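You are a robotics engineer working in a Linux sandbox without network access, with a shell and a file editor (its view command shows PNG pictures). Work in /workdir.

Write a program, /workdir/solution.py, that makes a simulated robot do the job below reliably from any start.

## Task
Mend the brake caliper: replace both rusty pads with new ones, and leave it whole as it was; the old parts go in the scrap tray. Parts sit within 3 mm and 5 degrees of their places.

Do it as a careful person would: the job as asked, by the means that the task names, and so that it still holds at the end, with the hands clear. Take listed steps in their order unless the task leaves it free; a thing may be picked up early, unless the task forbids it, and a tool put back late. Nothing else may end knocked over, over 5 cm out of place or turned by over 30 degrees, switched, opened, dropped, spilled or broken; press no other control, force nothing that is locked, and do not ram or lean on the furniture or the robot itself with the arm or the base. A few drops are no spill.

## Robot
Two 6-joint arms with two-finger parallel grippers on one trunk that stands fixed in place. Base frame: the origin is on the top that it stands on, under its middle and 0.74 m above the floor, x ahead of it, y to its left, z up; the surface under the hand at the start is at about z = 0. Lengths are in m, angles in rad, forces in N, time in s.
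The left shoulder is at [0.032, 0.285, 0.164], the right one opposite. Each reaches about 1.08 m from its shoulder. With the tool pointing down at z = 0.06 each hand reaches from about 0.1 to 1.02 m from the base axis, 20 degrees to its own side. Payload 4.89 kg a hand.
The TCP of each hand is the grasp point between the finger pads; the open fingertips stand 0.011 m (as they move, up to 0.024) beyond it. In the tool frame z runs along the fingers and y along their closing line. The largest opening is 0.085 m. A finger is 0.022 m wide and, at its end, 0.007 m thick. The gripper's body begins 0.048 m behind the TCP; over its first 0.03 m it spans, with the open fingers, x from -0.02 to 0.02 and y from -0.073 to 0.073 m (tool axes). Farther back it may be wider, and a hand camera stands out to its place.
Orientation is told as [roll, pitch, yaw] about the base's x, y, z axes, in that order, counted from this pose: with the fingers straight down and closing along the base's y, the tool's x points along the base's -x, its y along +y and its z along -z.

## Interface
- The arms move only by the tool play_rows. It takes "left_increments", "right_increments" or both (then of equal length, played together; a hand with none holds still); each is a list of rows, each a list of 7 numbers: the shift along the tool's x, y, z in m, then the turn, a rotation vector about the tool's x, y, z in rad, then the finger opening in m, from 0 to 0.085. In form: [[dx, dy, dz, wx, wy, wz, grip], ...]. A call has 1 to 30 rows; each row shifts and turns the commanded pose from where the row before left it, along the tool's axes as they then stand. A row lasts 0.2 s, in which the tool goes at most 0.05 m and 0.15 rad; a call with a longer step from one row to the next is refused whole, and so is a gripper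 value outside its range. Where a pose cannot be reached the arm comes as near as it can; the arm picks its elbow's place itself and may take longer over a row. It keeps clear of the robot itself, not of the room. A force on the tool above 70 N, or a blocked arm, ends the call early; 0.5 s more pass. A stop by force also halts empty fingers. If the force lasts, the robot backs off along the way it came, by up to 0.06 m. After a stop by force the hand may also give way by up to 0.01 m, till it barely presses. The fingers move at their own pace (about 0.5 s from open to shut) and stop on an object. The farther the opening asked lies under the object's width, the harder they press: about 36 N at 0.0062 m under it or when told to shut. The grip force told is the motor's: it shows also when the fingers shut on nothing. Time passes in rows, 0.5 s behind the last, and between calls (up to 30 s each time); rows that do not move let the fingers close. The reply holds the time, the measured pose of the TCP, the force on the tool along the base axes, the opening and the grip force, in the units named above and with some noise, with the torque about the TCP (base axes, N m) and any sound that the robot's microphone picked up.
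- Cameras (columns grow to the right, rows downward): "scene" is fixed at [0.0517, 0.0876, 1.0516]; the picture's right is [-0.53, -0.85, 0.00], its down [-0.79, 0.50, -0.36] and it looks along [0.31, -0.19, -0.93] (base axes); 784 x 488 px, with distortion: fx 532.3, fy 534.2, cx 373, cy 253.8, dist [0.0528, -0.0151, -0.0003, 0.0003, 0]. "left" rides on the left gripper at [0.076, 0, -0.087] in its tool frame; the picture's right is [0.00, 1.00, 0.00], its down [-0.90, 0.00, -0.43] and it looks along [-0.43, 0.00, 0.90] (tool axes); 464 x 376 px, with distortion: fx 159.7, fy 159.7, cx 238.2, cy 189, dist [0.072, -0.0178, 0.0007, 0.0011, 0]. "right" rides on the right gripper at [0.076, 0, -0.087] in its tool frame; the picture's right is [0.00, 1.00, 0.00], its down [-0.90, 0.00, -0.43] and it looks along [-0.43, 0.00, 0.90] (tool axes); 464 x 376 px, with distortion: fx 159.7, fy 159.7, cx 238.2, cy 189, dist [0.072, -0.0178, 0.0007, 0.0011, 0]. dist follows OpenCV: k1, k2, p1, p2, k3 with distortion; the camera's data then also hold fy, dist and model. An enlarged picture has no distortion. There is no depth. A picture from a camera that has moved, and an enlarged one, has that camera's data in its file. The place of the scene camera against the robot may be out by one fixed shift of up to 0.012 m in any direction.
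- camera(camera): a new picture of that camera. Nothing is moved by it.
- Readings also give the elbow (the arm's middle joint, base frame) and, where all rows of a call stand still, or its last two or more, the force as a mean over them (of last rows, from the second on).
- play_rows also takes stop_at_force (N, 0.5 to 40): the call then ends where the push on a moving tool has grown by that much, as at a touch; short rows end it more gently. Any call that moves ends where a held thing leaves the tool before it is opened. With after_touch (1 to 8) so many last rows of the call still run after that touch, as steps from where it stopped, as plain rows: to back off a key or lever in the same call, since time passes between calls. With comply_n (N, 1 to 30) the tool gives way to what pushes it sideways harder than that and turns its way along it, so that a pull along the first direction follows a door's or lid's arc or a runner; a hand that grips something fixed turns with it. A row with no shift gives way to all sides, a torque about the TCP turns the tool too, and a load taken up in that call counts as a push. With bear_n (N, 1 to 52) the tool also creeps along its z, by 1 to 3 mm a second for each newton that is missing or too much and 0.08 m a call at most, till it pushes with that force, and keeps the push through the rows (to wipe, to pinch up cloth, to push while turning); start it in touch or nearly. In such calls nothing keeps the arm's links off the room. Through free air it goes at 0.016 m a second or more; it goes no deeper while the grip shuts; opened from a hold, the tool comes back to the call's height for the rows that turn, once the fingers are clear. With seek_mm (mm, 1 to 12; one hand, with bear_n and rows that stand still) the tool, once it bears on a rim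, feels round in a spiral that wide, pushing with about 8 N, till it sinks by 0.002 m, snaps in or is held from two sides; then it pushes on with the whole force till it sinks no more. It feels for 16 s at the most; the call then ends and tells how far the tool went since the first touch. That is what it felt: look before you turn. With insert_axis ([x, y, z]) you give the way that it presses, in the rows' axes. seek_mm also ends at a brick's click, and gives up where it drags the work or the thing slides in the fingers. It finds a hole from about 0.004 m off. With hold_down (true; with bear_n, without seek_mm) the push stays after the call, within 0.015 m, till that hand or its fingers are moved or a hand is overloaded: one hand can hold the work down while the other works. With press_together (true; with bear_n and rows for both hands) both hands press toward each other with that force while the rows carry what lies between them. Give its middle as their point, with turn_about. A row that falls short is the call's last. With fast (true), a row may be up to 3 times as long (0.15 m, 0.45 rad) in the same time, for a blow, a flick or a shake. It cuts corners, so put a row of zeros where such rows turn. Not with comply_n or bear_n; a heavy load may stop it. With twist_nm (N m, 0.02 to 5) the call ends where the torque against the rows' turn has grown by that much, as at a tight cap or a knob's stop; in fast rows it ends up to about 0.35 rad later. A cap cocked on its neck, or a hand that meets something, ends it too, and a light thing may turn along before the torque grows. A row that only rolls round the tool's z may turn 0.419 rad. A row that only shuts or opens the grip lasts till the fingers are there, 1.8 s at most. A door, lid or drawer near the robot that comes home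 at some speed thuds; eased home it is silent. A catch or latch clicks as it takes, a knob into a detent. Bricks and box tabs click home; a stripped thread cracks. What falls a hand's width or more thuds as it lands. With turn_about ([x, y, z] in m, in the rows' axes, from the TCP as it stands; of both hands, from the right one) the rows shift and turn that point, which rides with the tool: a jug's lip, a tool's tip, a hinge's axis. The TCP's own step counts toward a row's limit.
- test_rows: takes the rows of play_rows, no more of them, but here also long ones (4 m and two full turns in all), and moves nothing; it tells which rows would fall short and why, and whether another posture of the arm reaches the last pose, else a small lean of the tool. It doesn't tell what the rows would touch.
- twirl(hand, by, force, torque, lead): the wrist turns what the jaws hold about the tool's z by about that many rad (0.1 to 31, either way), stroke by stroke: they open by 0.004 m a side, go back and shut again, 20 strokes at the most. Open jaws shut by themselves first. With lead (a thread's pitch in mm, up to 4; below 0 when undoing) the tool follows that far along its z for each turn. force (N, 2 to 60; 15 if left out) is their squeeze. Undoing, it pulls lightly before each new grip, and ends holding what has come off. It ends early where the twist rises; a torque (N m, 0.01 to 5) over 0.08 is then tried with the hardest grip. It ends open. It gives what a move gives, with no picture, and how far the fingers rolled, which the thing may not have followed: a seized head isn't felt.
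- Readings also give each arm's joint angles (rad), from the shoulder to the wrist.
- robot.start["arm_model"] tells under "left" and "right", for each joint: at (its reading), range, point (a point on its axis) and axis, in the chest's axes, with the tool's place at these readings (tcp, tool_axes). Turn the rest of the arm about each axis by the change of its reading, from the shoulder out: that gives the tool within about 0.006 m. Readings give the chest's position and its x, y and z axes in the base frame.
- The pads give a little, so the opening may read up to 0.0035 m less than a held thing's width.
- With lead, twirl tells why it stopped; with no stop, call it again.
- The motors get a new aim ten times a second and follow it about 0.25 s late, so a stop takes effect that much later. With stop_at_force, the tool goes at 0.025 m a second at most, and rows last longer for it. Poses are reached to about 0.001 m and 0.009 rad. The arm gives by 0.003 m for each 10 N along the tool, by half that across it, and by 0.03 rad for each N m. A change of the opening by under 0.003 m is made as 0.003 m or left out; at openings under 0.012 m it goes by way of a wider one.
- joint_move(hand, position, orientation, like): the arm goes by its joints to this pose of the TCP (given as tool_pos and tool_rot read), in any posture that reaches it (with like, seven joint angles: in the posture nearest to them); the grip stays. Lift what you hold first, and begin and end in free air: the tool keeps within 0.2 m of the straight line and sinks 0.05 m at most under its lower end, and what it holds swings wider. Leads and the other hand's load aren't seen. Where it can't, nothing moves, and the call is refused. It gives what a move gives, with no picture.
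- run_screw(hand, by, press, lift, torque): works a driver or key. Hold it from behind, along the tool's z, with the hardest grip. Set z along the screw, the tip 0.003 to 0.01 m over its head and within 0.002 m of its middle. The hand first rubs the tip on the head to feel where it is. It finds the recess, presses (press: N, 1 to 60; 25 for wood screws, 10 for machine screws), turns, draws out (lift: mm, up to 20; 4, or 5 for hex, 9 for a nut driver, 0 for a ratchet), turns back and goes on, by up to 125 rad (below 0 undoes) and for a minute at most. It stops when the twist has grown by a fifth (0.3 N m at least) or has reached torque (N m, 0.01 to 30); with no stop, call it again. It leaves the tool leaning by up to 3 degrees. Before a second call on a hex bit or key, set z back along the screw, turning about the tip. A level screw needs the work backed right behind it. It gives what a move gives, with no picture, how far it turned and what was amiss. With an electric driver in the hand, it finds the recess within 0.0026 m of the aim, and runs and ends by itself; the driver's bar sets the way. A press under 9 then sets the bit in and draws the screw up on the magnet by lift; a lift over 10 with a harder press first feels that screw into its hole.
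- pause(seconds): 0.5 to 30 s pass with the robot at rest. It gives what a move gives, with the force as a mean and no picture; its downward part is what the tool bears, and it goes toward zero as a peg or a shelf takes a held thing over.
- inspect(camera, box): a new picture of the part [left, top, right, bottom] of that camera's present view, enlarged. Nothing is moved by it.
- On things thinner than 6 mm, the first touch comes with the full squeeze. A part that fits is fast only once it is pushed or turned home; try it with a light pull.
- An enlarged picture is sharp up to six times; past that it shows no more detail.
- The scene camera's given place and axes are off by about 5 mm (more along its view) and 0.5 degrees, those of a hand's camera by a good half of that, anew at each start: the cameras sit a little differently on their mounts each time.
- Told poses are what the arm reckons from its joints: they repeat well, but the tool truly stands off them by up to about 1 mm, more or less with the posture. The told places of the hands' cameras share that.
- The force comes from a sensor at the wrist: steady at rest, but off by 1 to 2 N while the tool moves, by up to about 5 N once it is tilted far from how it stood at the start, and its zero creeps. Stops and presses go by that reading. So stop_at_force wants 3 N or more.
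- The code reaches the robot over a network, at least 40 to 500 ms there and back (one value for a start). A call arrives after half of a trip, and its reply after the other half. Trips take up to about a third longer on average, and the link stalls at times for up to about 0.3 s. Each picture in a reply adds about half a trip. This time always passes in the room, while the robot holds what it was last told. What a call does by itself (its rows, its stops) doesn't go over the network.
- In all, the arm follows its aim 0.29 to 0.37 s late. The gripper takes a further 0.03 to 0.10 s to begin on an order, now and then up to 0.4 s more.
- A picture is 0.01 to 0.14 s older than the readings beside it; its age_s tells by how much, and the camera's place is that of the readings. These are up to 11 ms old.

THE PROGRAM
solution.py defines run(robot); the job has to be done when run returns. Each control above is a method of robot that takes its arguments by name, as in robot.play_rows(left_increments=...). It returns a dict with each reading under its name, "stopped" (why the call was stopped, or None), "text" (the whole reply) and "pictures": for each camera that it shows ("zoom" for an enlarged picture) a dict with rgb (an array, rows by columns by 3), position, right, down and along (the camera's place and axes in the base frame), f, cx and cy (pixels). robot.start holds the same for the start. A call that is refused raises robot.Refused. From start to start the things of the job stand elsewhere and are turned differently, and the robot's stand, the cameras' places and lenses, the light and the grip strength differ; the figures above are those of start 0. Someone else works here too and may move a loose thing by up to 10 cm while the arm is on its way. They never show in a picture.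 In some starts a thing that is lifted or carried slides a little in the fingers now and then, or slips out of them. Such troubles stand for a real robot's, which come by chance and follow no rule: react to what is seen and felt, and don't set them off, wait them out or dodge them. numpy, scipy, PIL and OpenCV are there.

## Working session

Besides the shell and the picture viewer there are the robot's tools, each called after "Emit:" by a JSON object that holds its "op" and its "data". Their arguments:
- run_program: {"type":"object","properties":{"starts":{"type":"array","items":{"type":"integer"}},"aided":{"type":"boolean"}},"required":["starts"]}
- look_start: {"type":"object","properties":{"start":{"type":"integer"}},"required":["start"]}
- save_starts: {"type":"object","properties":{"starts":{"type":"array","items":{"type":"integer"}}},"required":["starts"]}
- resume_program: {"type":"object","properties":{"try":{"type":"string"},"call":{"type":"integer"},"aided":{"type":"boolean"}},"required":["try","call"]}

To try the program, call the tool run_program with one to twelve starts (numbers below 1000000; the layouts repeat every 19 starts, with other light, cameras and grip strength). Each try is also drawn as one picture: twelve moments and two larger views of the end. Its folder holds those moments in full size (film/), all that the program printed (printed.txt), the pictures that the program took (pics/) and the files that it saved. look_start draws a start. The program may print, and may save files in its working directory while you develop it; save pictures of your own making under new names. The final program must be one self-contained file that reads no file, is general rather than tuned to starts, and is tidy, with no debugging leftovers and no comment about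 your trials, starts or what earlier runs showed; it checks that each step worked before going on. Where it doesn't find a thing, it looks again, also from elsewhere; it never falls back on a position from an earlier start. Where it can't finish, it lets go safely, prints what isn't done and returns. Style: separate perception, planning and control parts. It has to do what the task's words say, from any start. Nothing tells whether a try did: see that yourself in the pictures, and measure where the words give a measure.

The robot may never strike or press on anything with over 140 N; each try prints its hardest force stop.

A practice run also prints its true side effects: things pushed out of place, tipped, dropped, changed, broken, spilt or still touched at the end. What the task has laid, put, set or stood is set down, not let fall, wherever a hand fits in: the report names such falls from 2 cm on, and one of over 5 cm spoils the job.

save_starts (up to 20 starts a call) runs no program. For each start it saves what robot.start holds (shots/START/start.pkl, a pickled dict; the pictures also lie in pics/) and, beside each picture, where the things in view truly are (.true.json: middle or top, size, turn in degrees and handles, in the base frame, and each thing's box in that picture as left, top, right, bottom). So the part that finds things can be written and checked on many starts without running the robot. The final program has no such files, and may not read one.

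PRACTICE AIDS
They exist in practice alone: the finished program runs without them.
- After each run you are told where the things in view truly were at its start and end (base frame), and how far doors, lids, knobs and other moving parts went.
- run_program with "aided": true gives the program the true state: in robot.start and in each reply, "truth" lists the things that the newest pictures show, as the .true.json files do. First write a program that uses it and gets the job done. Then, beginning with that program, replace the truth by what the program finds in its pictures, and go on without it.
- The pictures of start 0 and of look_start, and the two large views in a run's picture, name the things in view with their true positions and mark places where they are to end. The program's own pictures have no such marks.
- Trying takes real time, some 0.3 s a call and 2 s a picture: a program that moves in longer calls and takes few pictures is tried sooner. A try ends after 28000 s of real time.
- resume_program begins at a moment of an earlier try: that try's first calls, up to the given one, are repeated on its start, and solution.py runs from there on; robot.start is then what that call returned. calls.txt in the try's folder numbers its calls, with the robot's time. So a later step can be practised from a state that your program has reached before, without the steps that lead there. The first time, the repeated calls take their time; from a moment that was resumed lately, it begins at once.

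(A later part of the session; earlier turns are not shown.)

```bash
cd /workdir && cat src/20_vision.py src/25_search.py
```

```text
# ==========================================================================================
# Perception: pictures, colours, and fitting the shapes to them
# ==========================================================================================

# Hue range and least saturation of each paint, with the bench taken as grey.  Steel and black
# have no hue of their own; things of these colours are known by their edges alone.
PAINTS = {'red': (-16, 8, 0.36), 'rust': (8.5, 24, 0.26), 'wood': (24, 41, 0.25),
          'brass': (41, 85, 0.2), 'blue': (195, 240, 0.38)}

# How far a fit may shift (m) and turn (rad) a thing, or a camera on its mount.
LEVEL = np.array([0.03, 0.03, 1e-5, 1e-5, 1e-5, 0.5])
FREE = np.array([0.02, 0.02, 0.02, 0.3, 0.3, 0.3])
SNUG = np.array([0.002, 0.002, 0.002, 0.02, 0.02, 0.03])
MOUNT_PLAY = np.array([0.002, 0.002, 0.003, 0.004, 0.004, 0.004])


def bench_tint(rgb):
    """The colour of the bench in a picture that shows much of it, with green as 1."""
    hsv = cv2.cvtColor(rgb, cv2.COLOR_RGB2HSV)
    grey = rgb[(hsv[..., 1] < 95) & (hsv[..., 2] > 50) & (hsv[..., 2] < 210)].astype(float)
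    return np.median(grey / grey[:, 1:2], axis=0) if len(grey) else np.ones(3)


class Lens:
    """What is learnt about one camera: its colour cast, and how it sits on its mount."""

    def __init__(self):
        self.tint = None
        self.mount = np.zeros(6)


class View:
    """One picture without distortion.  screens are the robot's parts that hide some of it."""

    def __init__(self, picture, lens, screens):
        axes = np.array([picture['right'], picture['down'], picture['along']]).T
        self.told = pose(picture['position'], Rotation.from_matrix(axes).as_matrix())
        self.focal = picture['f']
        self.middle = np.array([picture['cx'], picture['cy']])
        self.rgb = np.asarray(picture['rgb'], np.uint8)
        self.size = np.array(self.rgb.shape[1::-1])
        self.lens, self.screens = lens, screens
        if lens.tint is None:
            lens.tint = bench_tint(self.rgb)
        balanced = (self.rgb / (255 * lens.tint)).astype(np.float32)
        self.balanced = cv2.GaussianBlur(balanced, (0, 0), 0.7)
        self.layers = {}

    @property
    def pose(self):
        return self.told @ nudge(self.lens.mount)

    @property
    def eye(self):
        return self.pose[:3, 3]

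    def project(self, points):
        local = apply(inverse(self.pose), points)
        return local[..., :2] / np.maximum(local[..., 2:], MM) * self.focal + self.middle

    def rays(self, pixels):
        """The directions of the pixels, each of depth 1."""
        flat = (np.atleast_2d(pixels) - self.middle) / self.focal
        return np.c_[flat, np.ones(len(flat))] @ self.pose[:3, :3].T

    def on_level(self, pixel, height):
        """Where the pixel lies if it shows something at that height."""
        ray = self.rays(pixel)[0]
        return self.eye + ray * (height - self.eye[2]) / min(ray[2], -MM)

    def scale(self, point):
        """Pixels to the metre at that point."""
        return self.focal / max(apply(inverse(self.pose), point)[2], 0.02)

    def shows(self, pixels, border=0):
        return np.all((pixels >= border) & (pixels <= self.size - 1 - border), axis=-1)

    def layer(self, paint):
        """How surely (0 to 1) each pixel has the paint; for a paint without hue, the picture."""
        if paint not in PAINTS:
            return self.balanced
        if paint not in self.layers:
            hue, saturation, value = cv2.split(cv2.cvtColor(self.balanced, cv2.COLOR_RGB2HSV))
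            low, high, least = PAINTS[paint]
            off = np.abs((hue - (low + high) / 2 + 180) % 360 - 180)
            self.layers[paint] = (np.clip(0.5 + ((high - low) / 2 - off) / 5, 0, 1)
                                  * np.clip(0.5 + (saturation - least) / 0.14, 0, 1)
                                  * np.clip((saturation * value - 0.03) / 0.04, 0, 1))
        return self.layers[paint]


def sample(layer, pixels):
    """The layer's values at a table (rows x columns x 2) of pixels."""
    return cv2.remap(layer, pixels.astype(np.float32), None, cv2.INTER_LINEAR,
                     borderMode=cv2.BORDER_REPLICATE)


def lattice(xs, ys):
    return np.stack(np.meshgrid(xs, ys), axis=-1)


def first_hits(things, eye, rays, margin=0.0):
    """The depth and the colour of what each ray meets first."""
    depth, colour = np.full(len(rays), np.inf), np.full(len(rays), '', '<U8')
    ways = rays / np.linalg.norm(rays, axis=1, keepdims=True)
    for thing in things:
        near = np.flatnonzero(np.linalg.norm(np.cross(ways, thing.centre - eye), axis=1)
                              < thing.shape.radius + 2 * margin)
        if len(near):
            hits = thing.hits(eye, rays[near], margin)
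            nearer = hits.min(1) < depth[near]
            depth[near[nearer]] = hits.min(1)[nearer]
            colour[near[nearer]] = thing.shape.colours[hits.argmin(1)[nearer]]
    return depth, colour


def outline(thing, view, others, spacing):
    """Points of the thing where its paint should end in the view, and the outward directions."""
    eye, shape, frame = view.eye, thing.shape, thing.pose
    points, normals, owners = [], [], []
    for index, solid in enumerate(shape.solids):
        if solid.colour not in (shape.paint, 'lining'):
            continue
        corners = apply(frame, solid.points)
        pixels = view.project(corners)
        ring = cv2.convexHull(pixels.astype(np.float32), returnPoints=False)[:, 0]
        ends = np.roll(ring, -1)
        sides = pixels[ends] - pixels[ring]
        lengths = np.linalg.norm(sides, axis=1) + 1e-9
        run = np.r_[0, np.cumsum(lengths)]
        marks = np.arange(0.5, run[-1], max(spacing, run[-1] / 400))
        side = np.searchsorted(run, marks) - 1
        share = ((marks - run[side]) / lengths[side])[:, None]
        points.append(corners[ring[side]] * (1 - share) + corners[ends[side]] * share)
        normals.append(sides[side, ::-1] * [1, -1] / lengths[side, None])
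        owners.append(np.full(len(marks), index))
    points, normals, owners = np.vstack(points), np.vstack(normals), np.concatenate(owners)
    shown = view.shows(view.project(points), 3)
    points, normals, owners = points[shown], normals[shown], owners[shown]

    own = thing.hits(eye, points - eye, 0.5 * MM)
    own[np.arange(len(owners)), owners] = np.inf
    depth, behind = first_hits([*others, *view.screens], eye, points - eye, 0.3 * MM)
    behind = np.where(own.min(1) < depth, shape.colours[own.argmin(1)], behind)
    painted = shape.colours[owners] == shape.paint
    edge = (painted != (behind == shape.paint)) | (shape.paint == 'steel')
    keep = edge & (np.minimum(depth, own.min(1)) > 1)
    return points[keep], np.where(painted[:, None], normals, -normals)[keep]


def find_edges(view, paint, pixels, normals, reach):
    """How far along each direction the paint truly ends, and how plainly (0 to 1)."""
    steps = np.arange(-reach - 3, reach + 4)
    line = sample(view.layer(paint), pixels[:, None] + steps[:, None] * normals[:, None])
    fall = (line[:, :-4] + line[:, 1:-3] - line[:, 3:-1] - line[:, 4:]) / 2
    if paint not in PAINTS:
        fall = np.linalg.norm(fall, axis=2)
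        fall = fall / (fall + 0.12)
    steps = steps[3:-3]
    peaks = (fall[:, 1:-1] >= fall[:, :-2]) & (fall[:, 1:-1] >= fall[:, 2:])
    best = (peaks * fall[:, 1:-1] * np.exp(-0.5 * (steps / reach) ** 2)).argmax(1)
    rows = np.arange(len(best))
    before, here, after = (fall[rows, best + k] for k in range(3))
    fine = np.clip(0.5 * (after - before) / np.maximum(2 * here - before - after, 1e-6), -0.5, 0.5)
    return steps[best] + fine, np.clip((here - 0.2) / 0.4, 0, 1) * peaks[rows, best]


def edge_equations(thing, views, others, reach):
    """Misses of the outline (pixels), their weights, and how they change with the thing's
    pose (about its centre, in base axes) and with the camera's mount."""
    parts = [(np.zeros(0), np.zeros(0), np.zeros((0, 6)), np.zeros((0, 6)))]
    for view in views:
        span = int(np.clip(reach * view.scale(thing.centre), 3, 40))
        points, normals = outline(thing, view, others, 4 + span / 4)
        if len(points):
            misses, plain = find_edges(view, thing.shape.paint, view.project(points), normals, span)
            local = apply(inverse(view.pose), points)
            slope = np.c_[normals, -np.sum(normals * local[:, :2], 1) / local[:, 2]]
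            slope *= view.focal / local[:, 2:]
            in_base = slope @ view.pose[:3, :3].T
            parts.append((misses, plain, np.c_[in_base, np.cross(points - thing.centre, in_base)],
                          -np.c_[slope, np.cross(local, slope)]))
    return [np.concatenate(part) for part in zip(*parts)]


def robust_step(slopes, misses, weights, offset, spread):
    """The step that best closes the misses, while offset + step stays about within spread."""
    step = np.zeros(len(spread))
    for _ in range(4):
        left = misses - slopes @ step
        usual = max(1.5 * np.median(np.abs(left[weights > 0])), 0.8) if weights.any() else 1.0
        trust = weights / (1 + (left / (2 * usual)) ** 2) / (3 * usual) ** 2
        step = np.linalg.solve(slopes.T @ (slopes * trust[:, None]) + np.diag(spread ** -2.0),
                               slopes.T @ (misses * trust) - offset / spread ** 2)
    return step


def moved(thing, step):
    """The thing after a shift and a turn about its centre."""
    return thing.at(pose(thing.centre) @ nudge(step) @ pose(-thing.centre) @ thing.pose)


def fit(thing, views, others, spread, reach=6 * MM):
    """The thing at the place nearby where its outline best suits the views."""
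    offset = np.zeros(6)
    for span in np.geomspace(reach, 0.8 * MM, 7):
        misses, weights, slopes, _ = edge_equations(thing, views, others, span)
        step = robust_step(slopes, misses, weights, offset, spread)
        thing, offset = moved(thing, step), offset + step
    return thing


def fit_with_mount(thing, views, others):
    """Fit a thing that stands on the bench together with the mount of the views' camera."""
    lens = views[0].lens
    for span in np.geomspace(8 * MM, 1 * MM, 8):
        misses, weights, by_pose, by_mount = edge_equations(thing, views, others, span)
        step = robust_step(np.c_[by_pose, by_mount], misses, weights * 0.2,
                           np.r_[np.zeros(6), lens.mount], np.r_[LEVEL, MOUNT_PLAY])
        thing, lens.mount = moved(thing, step[:6]), lens.mount + step[6:]
    return thing


def align(view, landmark, others):
    """Correct the view's place so that it shows the landmark where that is known to be."""
    seen = fit(landmark, [view], others, MOUNT_PLAY, 4 * MM)
    view.told = landmark.pose @ inverse(seen.pose) @ view.told


def edge_share(thing, views, others):
    """The share of the thing's outline that lies on an edge in the views."""
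    misses, weights, _, _ = edge_equations(thing, views, others, MM)
    return np.sum((weights > 0.3) & (np.abs(misses) < 2.0)) / max(len(misses), 30)


class Patch:
    """A coarse grid of pixels round a spot, to compare guesses with a view's paint quickly."""

    def __init__(self, view, shape, spot, radius, others):
        side = np.linspace(-1, 1, 72 if shape is PIN else 44) * radius * view.scale(spot)
        pixels = view.project(spot) + lattice(side, side)
        shown = view.shows(pixels)
        self.eye, self.rays = view.eye, view.rays(pixels[shown])
        self.depth, colour = first_hits([*others, *view.screens], self.eye, self.rays, MM)
        self.seen = sample(view.layer(shape.paint), pixels)[shown]
        self.unexplained = self.seen * ~np.isin(colour, (shape.paint, 'robot'))

    def expected(self, thing):
        depth, colour = first_hits([thing], self.eye, self.rays)
        return (colour == thing.shape.paint) & (depth < self.depth + 2 * MM)

    def overlap(self, thing):
        """How many pixels both the thing and the view paint, and how many either does."""
        expected = self.expected(thing)
        return np.array([self.seen[expected].sum(),
                         expected.sum() + self.unexplained[~expected].sum()])

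    def drift(self, thing):
        """The shift across the view that brings the thing onto the unexplained paint."""
        expected, seen = self.expected(thing), self.unexplained
        if min(expected.sum(), seen.sum()) < 3:
            return np.zeros(3)
        ways = unit(seen @ self.rays) - unit(expected @ self.rays)
        return ways * np.linalg.norm(thing.centre - self.eye)


class Evidence:
    """What some views say about a thing of a shape near a spot."""

    def __init__(self, shape, views, others, spot, leeway):
        self.views, self.others = views, others
        self.patches = [Patch(view, shape, spot, shape.radius + leeway, others)
                        for view in views if shape.paint in PAINTS]

    def likeness(self, thing):
        """How well (0 to 1) the thing at its place explains the views."""
        if not self.patches:
            return edge_share(thing, self.views, self.others)
        both, either = sum(patch.overlap(thing) for patch in self.patches)
        return both / max(either, 10)

    def centred(self, thing, spread):
        """The thing shifted onto the paint that it is to explain."""
        stiffness, pull = np.diag((2 * MM / spread[:3]) ** 2), np.zeros(3)
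        for patch in self.patches:
            way = unit(thing.centre - patch.eye)
            stiffness, pull = stiffness + np.eye(3) - np.outer(way, way), pull + patch.drift(thing)
        return thing.at(shifted(thing.pose, np.linalg.solve(stiffness, pull)))

    def best(self, guesses, spread):
        """The best fit from the likeliest guesses, or None if it is no good."""
        if len(guesses) > 6:
            guesses = sorted(guesses, key=self.likeness)[-(3 + len(guesses) // 40):]
        fits = [fit(guess, self.views, self.others, spread) for guess in guesses]
        found = max(fits, key=self.likeness)
        return found if self.likeness(found) >= LEAST_LIKENESS[found.shape.paint] else None


LEAST_LIKENESS = {'red': 0.7, 'wood': 0.65, 'blue': 0.65, 'rust': 0.5, 'brass': 0.5,
                  'steel': 0.5, 'black': 0.55}


def unexplained_spots(shape, view, others):
    """The places where the view shows the shape's paint on no known thing, largest first."""
    pixels = lattice(*[np.arange(0, size, 2.0) for size in view.size])
    rays = view.rays(pixels.reshape(-1, 2))
    colour = first_hits([*others, *view.screens], view.eye, rays, 3 * MM)[1]
    known = np.isin(colour, (shape.paint, 'robot')).reshape(pixels.shape[:2])
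    mask = ((sample(view.layer(shape.paint), pixels) > 0.5) & ~known).astype(np.uint8)
    mask = cv2.morphologyEx(mask, cv2.MORPH_OPEN, np.ones((2, 2)))
    count, labels = cv2.connectedComponents(cv2.dilate(mask, np.ones((11, 11))))
    spots = []
    for label in range(1, count):
        blob = pixels[(labels == label) & (mask > 0)]
        ray = view.rays(blob.mean(0))
        spot = view.on_level(blob.mean(0), 0)
        depth = first_hits(others, view.eye, ray)[0][0]
        if np.isfinite(depth):
            spot = view.eye + depth * ray[0]
        size = 2 * np.sqrt(len(blob)) / view.scale(spot)
        if size > 0.2 * shape.radius:
            spots.append((size, spot))
    return [spot for _, spot in sorted(spots, key=lambda pair: -pair[0])]


def rectangles(view, size, height, others, count):
    """The poses of the plainest level rectangles of that size (x, y) and height in the view."""
    cell = np.clip(min(size) / 26, 1.5 * MM, 4 * MM)
    side = np.arange(-0.25, 0.25, cell)
    cells = np.dstack([lattice(side, side), np.zeros((len(side), len(side)))])
    coarse = lattice(*[np.arange(0, length, 4.0) for length in view.size])
    rays = view.rays(coarse.reshape(-1, 2))
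    depth = first_hits([*others, *view.screens], view.eye, rays, 3 * MM)[0]
    top = view.eye[2] + np.minimum(depth, 10) * rays[:, 2]
    free = np.float32(np.abs(np.maximum(top, 0) - height + 0.013) < 0.025)
    free = free.reshape(coarse.shape[:2])
    half = np.round(np.array(size) / 2 / cell).astype(int)
    grey, found = np.log(view.balanced.mean(2) + 0.05), []
    for yaw in range(0, 180, 4):
        frame = pose(view.on_level(view.size / 2, height), turn(Z, yaw))
        pixels = view.project(apply(frame, cells))
        plan, valid = sample(grey, pixels), sample(free, pixels / 4) * view.shows(pixels, 2)
        score = (paired_lines(plan, valid, half[0], half[1])
                 * paired_lines(plan.T.copy(), valid.T, half[1], half[0]).T)
        for _ in range(count):
            row, column = np.unravel_index(score.argmax(), score.shape)
            found.append((score[row, column], frame @ pose(cells[row, column])))
            score[max(row - 4, 0):row + 5, max(column - 4, 0):column + 5] = 0
    distinct = []
    for _, frame in sorted(found, key=lambda pair: -pair[0]):
        if len(distinct) < count and all(apart(frame, other)[0] > 5 * cell for other in distinct):
            distinct.append(frame)
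    return distinct


def paired_lines(plan, valid, half_gap, half_length):
    """How plainly straight edges run down the plan on both sides of each cell."""
    across = np.abs(cv2.blur(cv2.Sobel(plan, -1, 1, 0), (1, 7)))
    along = cv2.blur(np.abs(cv2.Sobel(plan, -1, 0, 1)), (1, 7))
    edge = cv2.dilate(across / (across + 3 * along + 0.2), np.ones((1, 3))) * valid
    line = np.pad(cv2.blur(edge, (1, 2 * half_length)), ((0, 0), (half_gap, half_gap)))
    return (line[:, :-2 * half_gap] + 0.1) * (line[:, 2 * half_gap:] + 0.1)
```

```bash
cd /workdir && cat src/30_planning.py src/40_control.py src/45_crew.py
```

```text
# ==========================================================================================
# Planning: what is known, what to do next, where to grip, where to put, and which way to go
# ==========================================================================================

DOWN = np.diag([-1.0, 1.0, -1.0])   # the tool's axes at roll, pitch and yaw zero
WIDEST = 0.085
HOVER = 0.045                       # a hand stops this far short of a grasp for its last look
INBOARD = 0.29                      # farther to the side, a shoulder sweeps over the bench
LEAN = 57                           # a rusty pad is tipped so far before it is let go


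class Bench:
    """What is known about the things.  The place of a missing one is only where to look first."""

    def __init__(self):
        self.caliper = Thing(CALIPER, pose((0.32, 0, 0)))
        self.stand = Thing(STAND, pose((0.32, -0.25, 0)))
        self.tray = Thing(TRAY, pose((0.32, 0.25, 0)))
        self.plate = Thing(PLATE, PLATE_SEATS[0], self.caliper)
        self.pins = [Thing(PIN, seat, self.caliper) for seat in PIN_SEATS]
        self.rusty_pads = [Thing(RUSTY_PAD, seat, self.caliper) for seat in PAD_SEATS]
        self.new_pads = [Thing(NEW_PAD, slot, self.stand) for slot in STAND_SLOTS]
        self.supports = [self.caliper, self.stand, self.tray]
        self.parts = [self.plate, *self.pins, *self.rusty_pads, *self.new_pads]
        self.missing = list(self.supports)

    def known(self, *left_out):
        """The things with a known place, but for those named and what they hold."""
        gone = [*left_out, *self.missing]
        return [thing for thing in self.supports + self.parts
                if thing not in gone and thing.support not in gone]

    def held_by(self, support):
        return [part for part in self.parts if part.support is support and part not in self.missing]

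    def obstacles(self, *left_out):
        ahead = max(thing.centre[0] for thing in self.supports + self.parts)
        return [*self.known(*left_out), Thing(TRUNK, pose()), Thing(BACKDROP, pose(ahead * X))]

    def record(self, thing, place):
        """Note that the thing rests at that place, and on what."""
        thing.place, thing.support = place, None
        if thing in self.missing:
            self.missing.remove(thing)
        for support in self.supports:
            if thing in self.parts and support not in self.missing and rests_on(thing, support):
                thing.place, thing.support = inverse(support.pose) @ place, support
                return

    def lose(self, thing):
        thing.place, thing.support = thing.pose, None
        if thing not in self.missing:
            self.missing.append(thing)

    def seat_of(self, part):
        """The seat of the caliper in which the part sits properly, or None."""
        for seat in SEATS[part.shape] if part.support is self.caliper else ():
            middle = pose(part.shape.middle)
            distance, degrees = apart(part.place @ middle, seat @ middle)
            if distance < (1.2 if part.shape is PIN else 2.3) * MM and degrees < 3.5:
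                return seat
        return None

    def boss_of(self, pin):
        """The seat whose front boss holds the pin, or None."""
        for seat in PIN_SEATS if pin.support is self.caliper else ():
            mouth = apply(inverse(pin.place) @ seat, 8 * MM * X)
            if (np.linalg.norm(mouth[1:]) < 3 * MM and 0 < mouth[0] < 94 * MM
                    and angle(pin.place[:3, 0], X) < 15):
                return seat
        return None

    def free_seats(self, part):
        """The seats for the part that no other part is in."""
        taken = [self.boss_of(other) if other.shape is PIN else self.seat_of(other)
                 for other in self.parts if other is not part]
        return [seat for seat in SEATS[part.shape] if not any(seat is used for used in taken)]

    def drawn(self, pin):
        """How far the pin stands out from its seat; inf if it is in none."""
        seat = self.boss_of(pin)
        return np.inf if seat is None else seat[0, 3] - pin.place[0, 3]

    def undone(self):
        """The parts that are not known to be where they have to end."""
        return [part for part in self.parts
                if (part.support is not self.tray if part in self.rusty_pads
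                    else self.seat_of(part) is None)]


def rests_on(thing, support):
    overhang = 0.03 if thing.foot > 0.06 else 0.0
    centre = apply(inverse(support.pose), thing.centre)
    return np.all(np.abs(centre[:2]) < support.shape.points[:, :2].max(0) + overhang)


def next_step(bench):
    """What to do next, and to which thing; None when the job is done."""
    for thing in bench.supports + bench.parts:
        if thing in bench.missing:
            return 'find', thing
    undone = bench.undone()
    pads = [pad for pad in bench.rusty_pads + bench.new_pads if pad in undone]
    pads.sort(key=lambda pad: pad.support is not bench.caliper or bench.seat_of(pad) is not None)
    must_open = any(pad.shape is NEW_PAD or pad.support is bench.caliper for pad in pads)
    if must_open or bench.plate in undone:
        for pin in bench.pins:
            if bench.drawn(pin) < PIN_CLEAR:
                return 'draw', pin
    if must_open and bench.plate.support is bench.caliper:
        return 'lay aside', bench.plate
    if pads:
        return ('seat' if pads[0].shape is NEW_PAD else 'scrap'), pads[0]
    if undone:
        return ('seat' if undone[0] is bench.plate else 'push home'), undone[0]
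    return None


# The tool's pose in the part's frame, the width held, the opening to come with, and a penalty.
Grasp = collections.namedtuple('Grasp', 'pose width opening cost')
# A pose to bring a part to, a penalty, and the pose in which it comes to rest there.
Goal = collections.namedtuple('Goal', 'pose cost rest')


def pinches(tips, along, closing, width, cost, spare=18):
    """Both grasps with the fingertips at tips (mm), pointing along and closing as given."""
    return [Grasp(pose(np.asarray(tips) * MM - along * fingertip(width * MM),
                       np.c_[np.cross(way, along), way, along]),
                  width * MM, min((width + spare) * MM, WIDEST), cost)
            for way in (closing, -closing)]


def pad_grasps():
    """By the faces of the tab, as deep as may be; else across the edges, from any slant."""
    grasps = pinches(66 * Z, -Z, X, 5, 0) + pinches(76 * Z, -Z, X, 5, 3, 10)
    for (height, width), slant, past in itertools.product(
            ((70, 70), (38, 76), (85, 28)), (-90, -60, -45, -35, 35, 45, 60, 90), (12, 4.5, 1.5)):
        along = turn(Y, slant) @ -Z
        depth = (past - 11 * abs(along[2])) / abs(along[0])
        grasps += pinches(height * Z + depth * along, along, Y, width,
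                          6 - past / 4 + abs(height - 38) / 20)
    return grasps


def plate_grasps():
    return pinches(4.5 * Z, -Z, Y, 20, 0) + pinches(4.5 * Z, -Z, X, 20, 2)


def pin_grasps():
    return pinches((-4.5, 0, -4.5), -Z, Y, 12, 0)[1:]


GRASPS = {NEW_PAD: pad_grasps(), RUSTY_PAD: pad_grasps(), PLATE: plate_grasps(), PIN: pin_grasps()}


def gap(points, obstacles):
    """The least distance from the points to the bench or an obstacle."""
    least = points[:, 2].min()
    for thing in obstacles:
        near = np.linalg.norm(points - thing.centre, axis=1) < thing.shape.radius + max(least, 0)
        if near.any():
            least = min(least, thing.distance(points[near]).min())
    return least


def lean_and_yaw(tool, easy_yaw):
    """The tool's lean from straight down (a rotation vector), and its yaw near easy_yaw."""
    axis, degrees = unit(np.cross(-Z, tool[:3, 2])), angle(-Z, tool[:3, 2])
    yaw = heading(turn(axis, -degrees) @ -tool[:3, 0])
    return np.r_[axis * degrees, (yaw - easy_yaw + 180) % 360 - 180 + easy_yaw]


def between(a, b, share, easy_yaw):
    """The tool pose that share of the way from a to b, going the way round that the wrist can."""
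    blend = (1 - share) * lean_and_yaw(a, easy_yaw) + share * lean_and_yaw(b, easy_yaw)
    return pose((1 - share) * a[:3, 3] + share * b[:3, 3],
                turn(blend[:3], 1) @ turn(Z, blend[3]) @ DOWN)


def strain(tool, easy_yaw):
    """A penalty for an awkward pose of the tool."""
    *lean, yaw = lean_and_yaw(tool, easy_yaw)
    return (np.linalg.norm(lean) / 45) ** 4 + ((yaw - easy_yaw) / 90) ** 2


def hand_fits(grasp, place, obstacles):
    """Whether the hand has room to come to the grasp, and to shut, with the part at that place."""
    stages = ((grasp.width, 0), (grasp.opening, 0), (grasp.opening, HOVER / 2))
    return all(gap(apply(place @ grasp.pose @ pose(-back * Z), hand(opening).shape.skin),
                   obstacles) > -0.7 * MM for opening, back in stages)


def transfers(part, grasps, goals, obstacles, easy_yaw):
    """The pairs of a grasp and a goal for which the hand has room at both ends, best first."""
    usable = [(grasp.cost + strain(part.pose @ grasp.pose, easy_yaw), grasp) for grasp in grasps]
    pairs = [(cost + goal.cost + strain(goal.pose @ grasp.pose, easy_yaw), grasp, goal)
             for cost, grasp in usable if cost < 20 and hand_fits(grasp, part.pose, obstacles)
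             for goal in goals]
    for cost, grasp, goal in sorted(pairs, key=lambda pair: pair[0]):
        if cost < 30 and hand_fits(grasp, goal.pose, obstacles):
            yield grasp, goal


def grounded(shape, place, height):
    """The place raised or lowered till the shape's lowest point is at that height."""
    return shifted(place, (height - Thing(shape, place).foot) * Z)


def seat_goals(bench, part):
    places = [bench.caliper.pose @ seat for seat in bench.free_seats(part)]
    return [Goal(place, 6 * index * (part.shape is PLATE), place)
            for index, place in enumerate(places)]


def tray_goals(bench, pad):
    """Ways to lay a pad in the tray, tipped or flat, and beside rather than on the other one."""
    goals, others = [], [other for other in bench.held_by(bench.tray) if other is not pad]
    for yaw, across, along, face in itertools.product((0, 180), (-31, 31), (-24, -86), (90, -90)):
        foot = bench.tray.pose @ pose(rotation=turn(Z, yaw)) @ pose((across * MM, along * MM, 0))
        tipped, flat = (grounded(pad.shape, foot @ pose(rotation=turn(X, -lean) @ turn(Z, face)),
                                 TRAY_FLOOR) for lean in (LEAN, 90))
        room = min([np.linalg.norm(pad.at(flat).centre - other.centre) for other in others] + [0.1])
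        cost = (0.1 - room) * 100 - along / 100
        goals += [Goal(tipped, cost, flat), Goal(flat, cost, flat)]
    return goals


def bench_goals(bench, part):
    """Ways to lay a part on a free piece of the bench near the caliper."""
    caliper = bench.caliper.pose
    spots = lattice(np.arange(0.12, caliper[0, 3], 0.02), np.arange(-INBOARD, 0.2, 0.02))
    spots = np.c_[spots.reshape(-1, 2), np.zeros(spots[..., 0].size)]
    room = np.min([thing.distance(spots + height * Z) for thing in bench.obstacles(part)
                   for height in (0.005, 0.119)], axis=0)
    costs = 10 * np.linalg.norm(spots - caliper[:3, 3], axis=1) + 80 * np.maximum(0.09 - room, 0)
    rests = [turn(Y, 90), turn(Y, -90)] if part.shape in (NEW_PAD, RUSTY_PAD) else [np.eye(3)]
    goals = []
    for index, yaw, rest in itertools.product(costs.argsort()[:4], range(0, 360, 90), rests):
        place = grounded(part.shape, pose(spots[index], turn(Z, yaw) @ caliper[:3, :3] @ rest), 0)
        goals.append(Goal(place, costs[index], place))
    return goals


def viewpoint(target, distance, yaw, tilt=0):
    """The tool pose whose camera sees the target from that far, in line with the fingers."""
    rotation = turn(Z, yaw) @ turn(Y, -tilt) @ DOWN
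    return pose(target - rotation @ (CAMERA[:3, 3] + distance * Z), rotation)


def inboard(tool):
    """The nearest pose that doesn't swing the arm's shoulder out over the bench."""
    return shifted(tool, (np.clip(tool[1, 3], -INBOARD, INBOARD) - tool[1, 3]) * Y)


def sidestep(tool):
    """A pose beside the tool's, for a second view of what it looks at."""
    side = unit(tool[:3, 1] * (1, 1, 0))
    inward = np.sign(side @ ((0.3, 0, 0) - tool[:3, 3])) or 1
    return shifted(tool, 0.07 * inward * side)


def stations(hint):
    """Spots of the bench to look down on, one after the other, for a thing that is missing."""
    first = np.r_[np.clip(hint[:2], (0.2, -0.45), (0.5, 0.45)), 0]
    grid = [np.array([x, y, 0]) for x in (0.22, 0.42) for y in np.arange(-0.44, 0.45, 0.22)]
    return [first] + sorted(grid, key=lambda spot: np.linalg.norm(spot - first))


def route(skin, start, goal, obstacles, easy_yaw):
    """The corners of the lowest way on which the skin (points in the tool's frame) keeps clear."""
    distance, degrees = apart(start, goal)
    shares = np.linspace(0, 1, int(distance / 0.02 + degrees / 12) + 2)
    for height in np.arange(min(start[2, 3], goal[2, 3]), 0.6, 0.02):
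        rise, fall = (shifted(end, max(height - end[2, 3], 0) * Z) for end in (start, goal))
        if all(gap(apply(between(rise, fall, share, easy_yaw), skin), obstacles) > 0.015
               for share in shares):
            return [rise, fall, goal]
    return None


# ==========================================================================================
# Control: moving one arm, and both without getting in each other's way
# ==========================================================================================

class Setback(Exception):
    """A step went wrong in a way that another look and another try may put right."""


class Arm:
    """One arm with its gripper and camera.  aim is the pose that was last commanded."""

    def __init__(self, robot, side, readings):
        self.robot, self.side, self.readings = robot, side, readings
        self.sign = 1 if side == 'left' else -1
        self.easy_yaw = -55 * self.sign
        self.lens = Lens()
        self.role = 'work'
        self.opening = min(self.width, WIDEST)
        self.aim = self.pose

    @property
    def pose(self):
        rotation = Rotation.from_euler('xyz', self.readings[f'{self.side}_tool_rot'])
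        return pose(self.readings[f'{self.side}_tool_pos'], rotation.as_matrix() @ DOWN)

    @property
    def force(self):
        return np.array(self.readings[f'{self.side}_contact_force'])

    @property
    def width(self):
        return self.readings[f'{self.side}_gripper_width']

    @property
    def hand(self):
        return hand(self.width, self.pose)

    def increments(self, poses):
        steps = [inverse(a) @ b for a, b in zip([self.aim, *poses], poses)]
        rows = [np.r_[step[:3, 3], rotvec(step[:3, :3]), self.opening].tolist() for step in steps]
        return {f'{self.side}_increments': rows}

    def play(self, poses, **options):
        """Run through the poses, a row for each.  Returns False if a touch ended the move."""
        for first in range(0, len(poses), 30):
            part = poses[first:first + 30]
            reply = self.robot.play_rows(**self.increments(part), **options)
            self.readings.update(reply)
            self.aim = self.pose if reply['stopped'] else part[-1]
            if reply['stopped'] and 'as much as was asked' not in reply['stopped']:
                raise Setback(f'the {self.side} arm {reply["stopped"]}')
            if reply['stopped']:
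                return False
        return True

    def reaches(self, goals):
        """Whether the arm could go through these poses from where it is."""
        poses = [between(a, b, share, self.easy_yaw)
                 for a, b in zip([self.aim, *goals], goals) for share in (0.5, 1)]
        return 'short' not in self.robot.test_rows(**self.increments(poses))['text']

    def fly(self, corners):
        """Go through free air from corner to corner, easing in and out."""
        poses = []
        for a, b in zip([self.aim, *corners], corners):
            distance, degrees = apart(a, b)
            count = int(np.ceil(max(distance / 0.022, degrees / 5, np.sqrt(distance / 0.006))))
            shares = (1 - np.cos(np.linspace(0, np.pi, count + 1)[1:])) / 2
            poses += [between(a, b, share, self.easy_yaw) for share in shares]
        self.play(poses + corners[-1:])
        distance, degrees = apart(self.pose, corners[-1])
        self.aim = self.pose
        if distance > 0.012 or degrees > 4:
            raise Setback(f'the {self.side} arm did not get where it was sent')

    def slide(self, goal, pace=4 * MM, touch=None):
        """Go slowly along a line, pace a row.  Returns False at a touch of that force."""
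        distance, degrees = apart(self.aim, goal)
        count = int(np.ceil(max(distance / pace, degrees / 2, 1)))
        poses = [between(self.aim, goal, (k + 1) / count, self.easy_yaw) for k in range(count)]
        return self.play(poses + [goal], **({'stop_at_force': touch} if touch else {}))

    def settle(self, goal):
        """Bring the tool exactly to a goal close by, in free air."""
        for _ in range(3):
            distance, degrees = apart(self.pose, goal)
            self.aim = self.pose
            if distance < 0.45 * MM and degrees < 0.3:
                return
            self.slide(goal)

    def set_opening(self, opening):
        self.opening = opening
        self.play([self.aim] * 3)

    def ease(self, force=(0, 0, 0)):
        """Give way, while in contact, till the tool feels that force and no other."""
        for _ in range(4):
            excess = self.force - force
            if np.linalg.norm(excess) < 2.5:
                return
            self.slide(shifted(self.aim, excess * 0.18 * MM), 2 * MM)

    def hold_down(self, force):
        """Press straight down on what the fingertips touch, and keep the push."""
        self.ease(force * Z)
        self.play([self.aim] * 4, bear_n=force, hold_down=True,
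                  insert_axis=(-self.aim[2, :3]).tolist())

    def photograph(self, points, screens):
        """An enlarged view that takes in the points."""
        whole = self.robot.start['pictures'][self.side]
        size = np.array(whole['rgb'].shape[1::-1])
        local = apply(inverse(self.pose @ CAMERA), points)
        flat = local[:, :2] / np.maximum(local[:, 2:], 0.02)
        bend = 1 + whole['dist'][0] * np.minimum(np.sum(flat ** 2, axis=1, keepdims=True), 1)
        pixels = np.clip(flat * bend * whole['f'] + [whole['cx'], whole['cy']], 0, size)
        half = size / 2 * np.clip(1.2 * max(np.ptp(pixels, axis=0) / size), 1 / 6, 1)
        middle = np.clip((pixels.min(0) + pixels.max(0)) / 2, half, size - half)
        window = np.r_[middle - half, middle + half].round().astype(int).tolist()
        reply = self.robot.inspect(camera=self.side, box=window)
        return View(reply['pictures']['zoom'], self.lens, screens)


class Crew:
    """Both arms.  One works while the other rests, watches, or holds the caliper down."""

    def __init__(self, robot, bench):
        readings = dict(robot.start)
        self.left, self.right = Arm(robot, 'left', readings), Arm(robot, 'right', readings)
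        self.arms = (self.left, self.right)
        self.bench = bench

    def other(self, arm):
        return self.right if arm is self.left else self.left

    def load(self, arm):
        return next(iter(self.bench.held_by(arm)), None)

    def travel(self, arm, goal, opening=None, role='work'):
        """Bring the arm, with what it holds, clear of everything to the goal."""
        other, load = self.other(arm), self.load(arm)
        trespass = other.sign * (goal[1, 3] - self.bench.caliper.pose[1, 3]) > 0.11
        if role in ('work', 'hold') and (other.role == 'work' or trespass):
            self.rest(other)
        if arm.role == 'hold':
            arm.aim = arm.pose
            arm.slide(shifted(arm.aim, 0.035 * Z))
        arm.role = 'work'
        if opening is not None and load is None:
            arm.opening = opening
        elif np.allclose(goal, arm.aim, atol=0.003):
            return
        skin = hand(max(arm.width, arm.opening)).shape.skin
        if load is not None:
            held = apply(load.place, load.shape.skin)
            skin = np.vstack([skin, held, held + 0.012 * Z])
        corners = route(skin, arm.aim, goal, self.bench.obstacles(arm) + [other.hand], arm.easy_yaw)
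        if corners is None:
            raise Setback(f'there is no clear way for the {arm.side} arm')
        arm.fly(corners)
        arm.role = role

    def rest(self, arm):
        """Take the arm up and out of the way, to its own side."""
        if arm.role != 'rest':
            yaw = lean_and_yaw(arm.aim, arm.easy_yaw)[3]
            goal = pose((0.5, INBOARD * arm.sign, 0.36), turn(Z, yaw) @ DOWN)
            self.travel(arm, goal, role='rest')

    def post_watch(self, arm):
        """Have the arm's camera look at the top of the caliper from the side."""
        caliper = self.bench.caliper.pose
        goal = viewpoint(apply(caliper, 0.15 * Z), 0.27,
                         heading(caliper[:3, 0]) - 115 * arm.sign, 60)
        if arm.role != 'watch' or apart(arm.pose, goal)[0] > 0.015:
            self.travel(arm, goal, 0.0, 'watch')

    def hold_caliper(self):
        """Have the left hand press the caliper onto the bench."""
        arm, caliper = self.left, self.bench.caliper.pose
        if arm.role == 'hold' and arm.force[2] > 30:
            return
        rotation = caliper[:3, :3] @ turn(Z, -90) @ turn(Y, -45) @ DOWN
        goal = pose(apply(caliper, (0.04, 0.06, 0.12)), rotation) @ pose(-fingertip(0) * Z)
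        self.travel(arm, shifted(goal, 0.04 * Z), 0.0, 'hold')
        if not arm.slide(shifted(goal, 4 * MM * Z), touch=5):
            raise Setback('the left hand met something above the caliper')
        if arm.slide(shifted(goal, -8 * MM * Z), MM, touch=4):
            raise Setback('the left hand did not meet the caliper')
        arm.hold_down(45)
        if arm.force[2] < 30:
            raise Setback('the left hand has no hold on the caliper')
```

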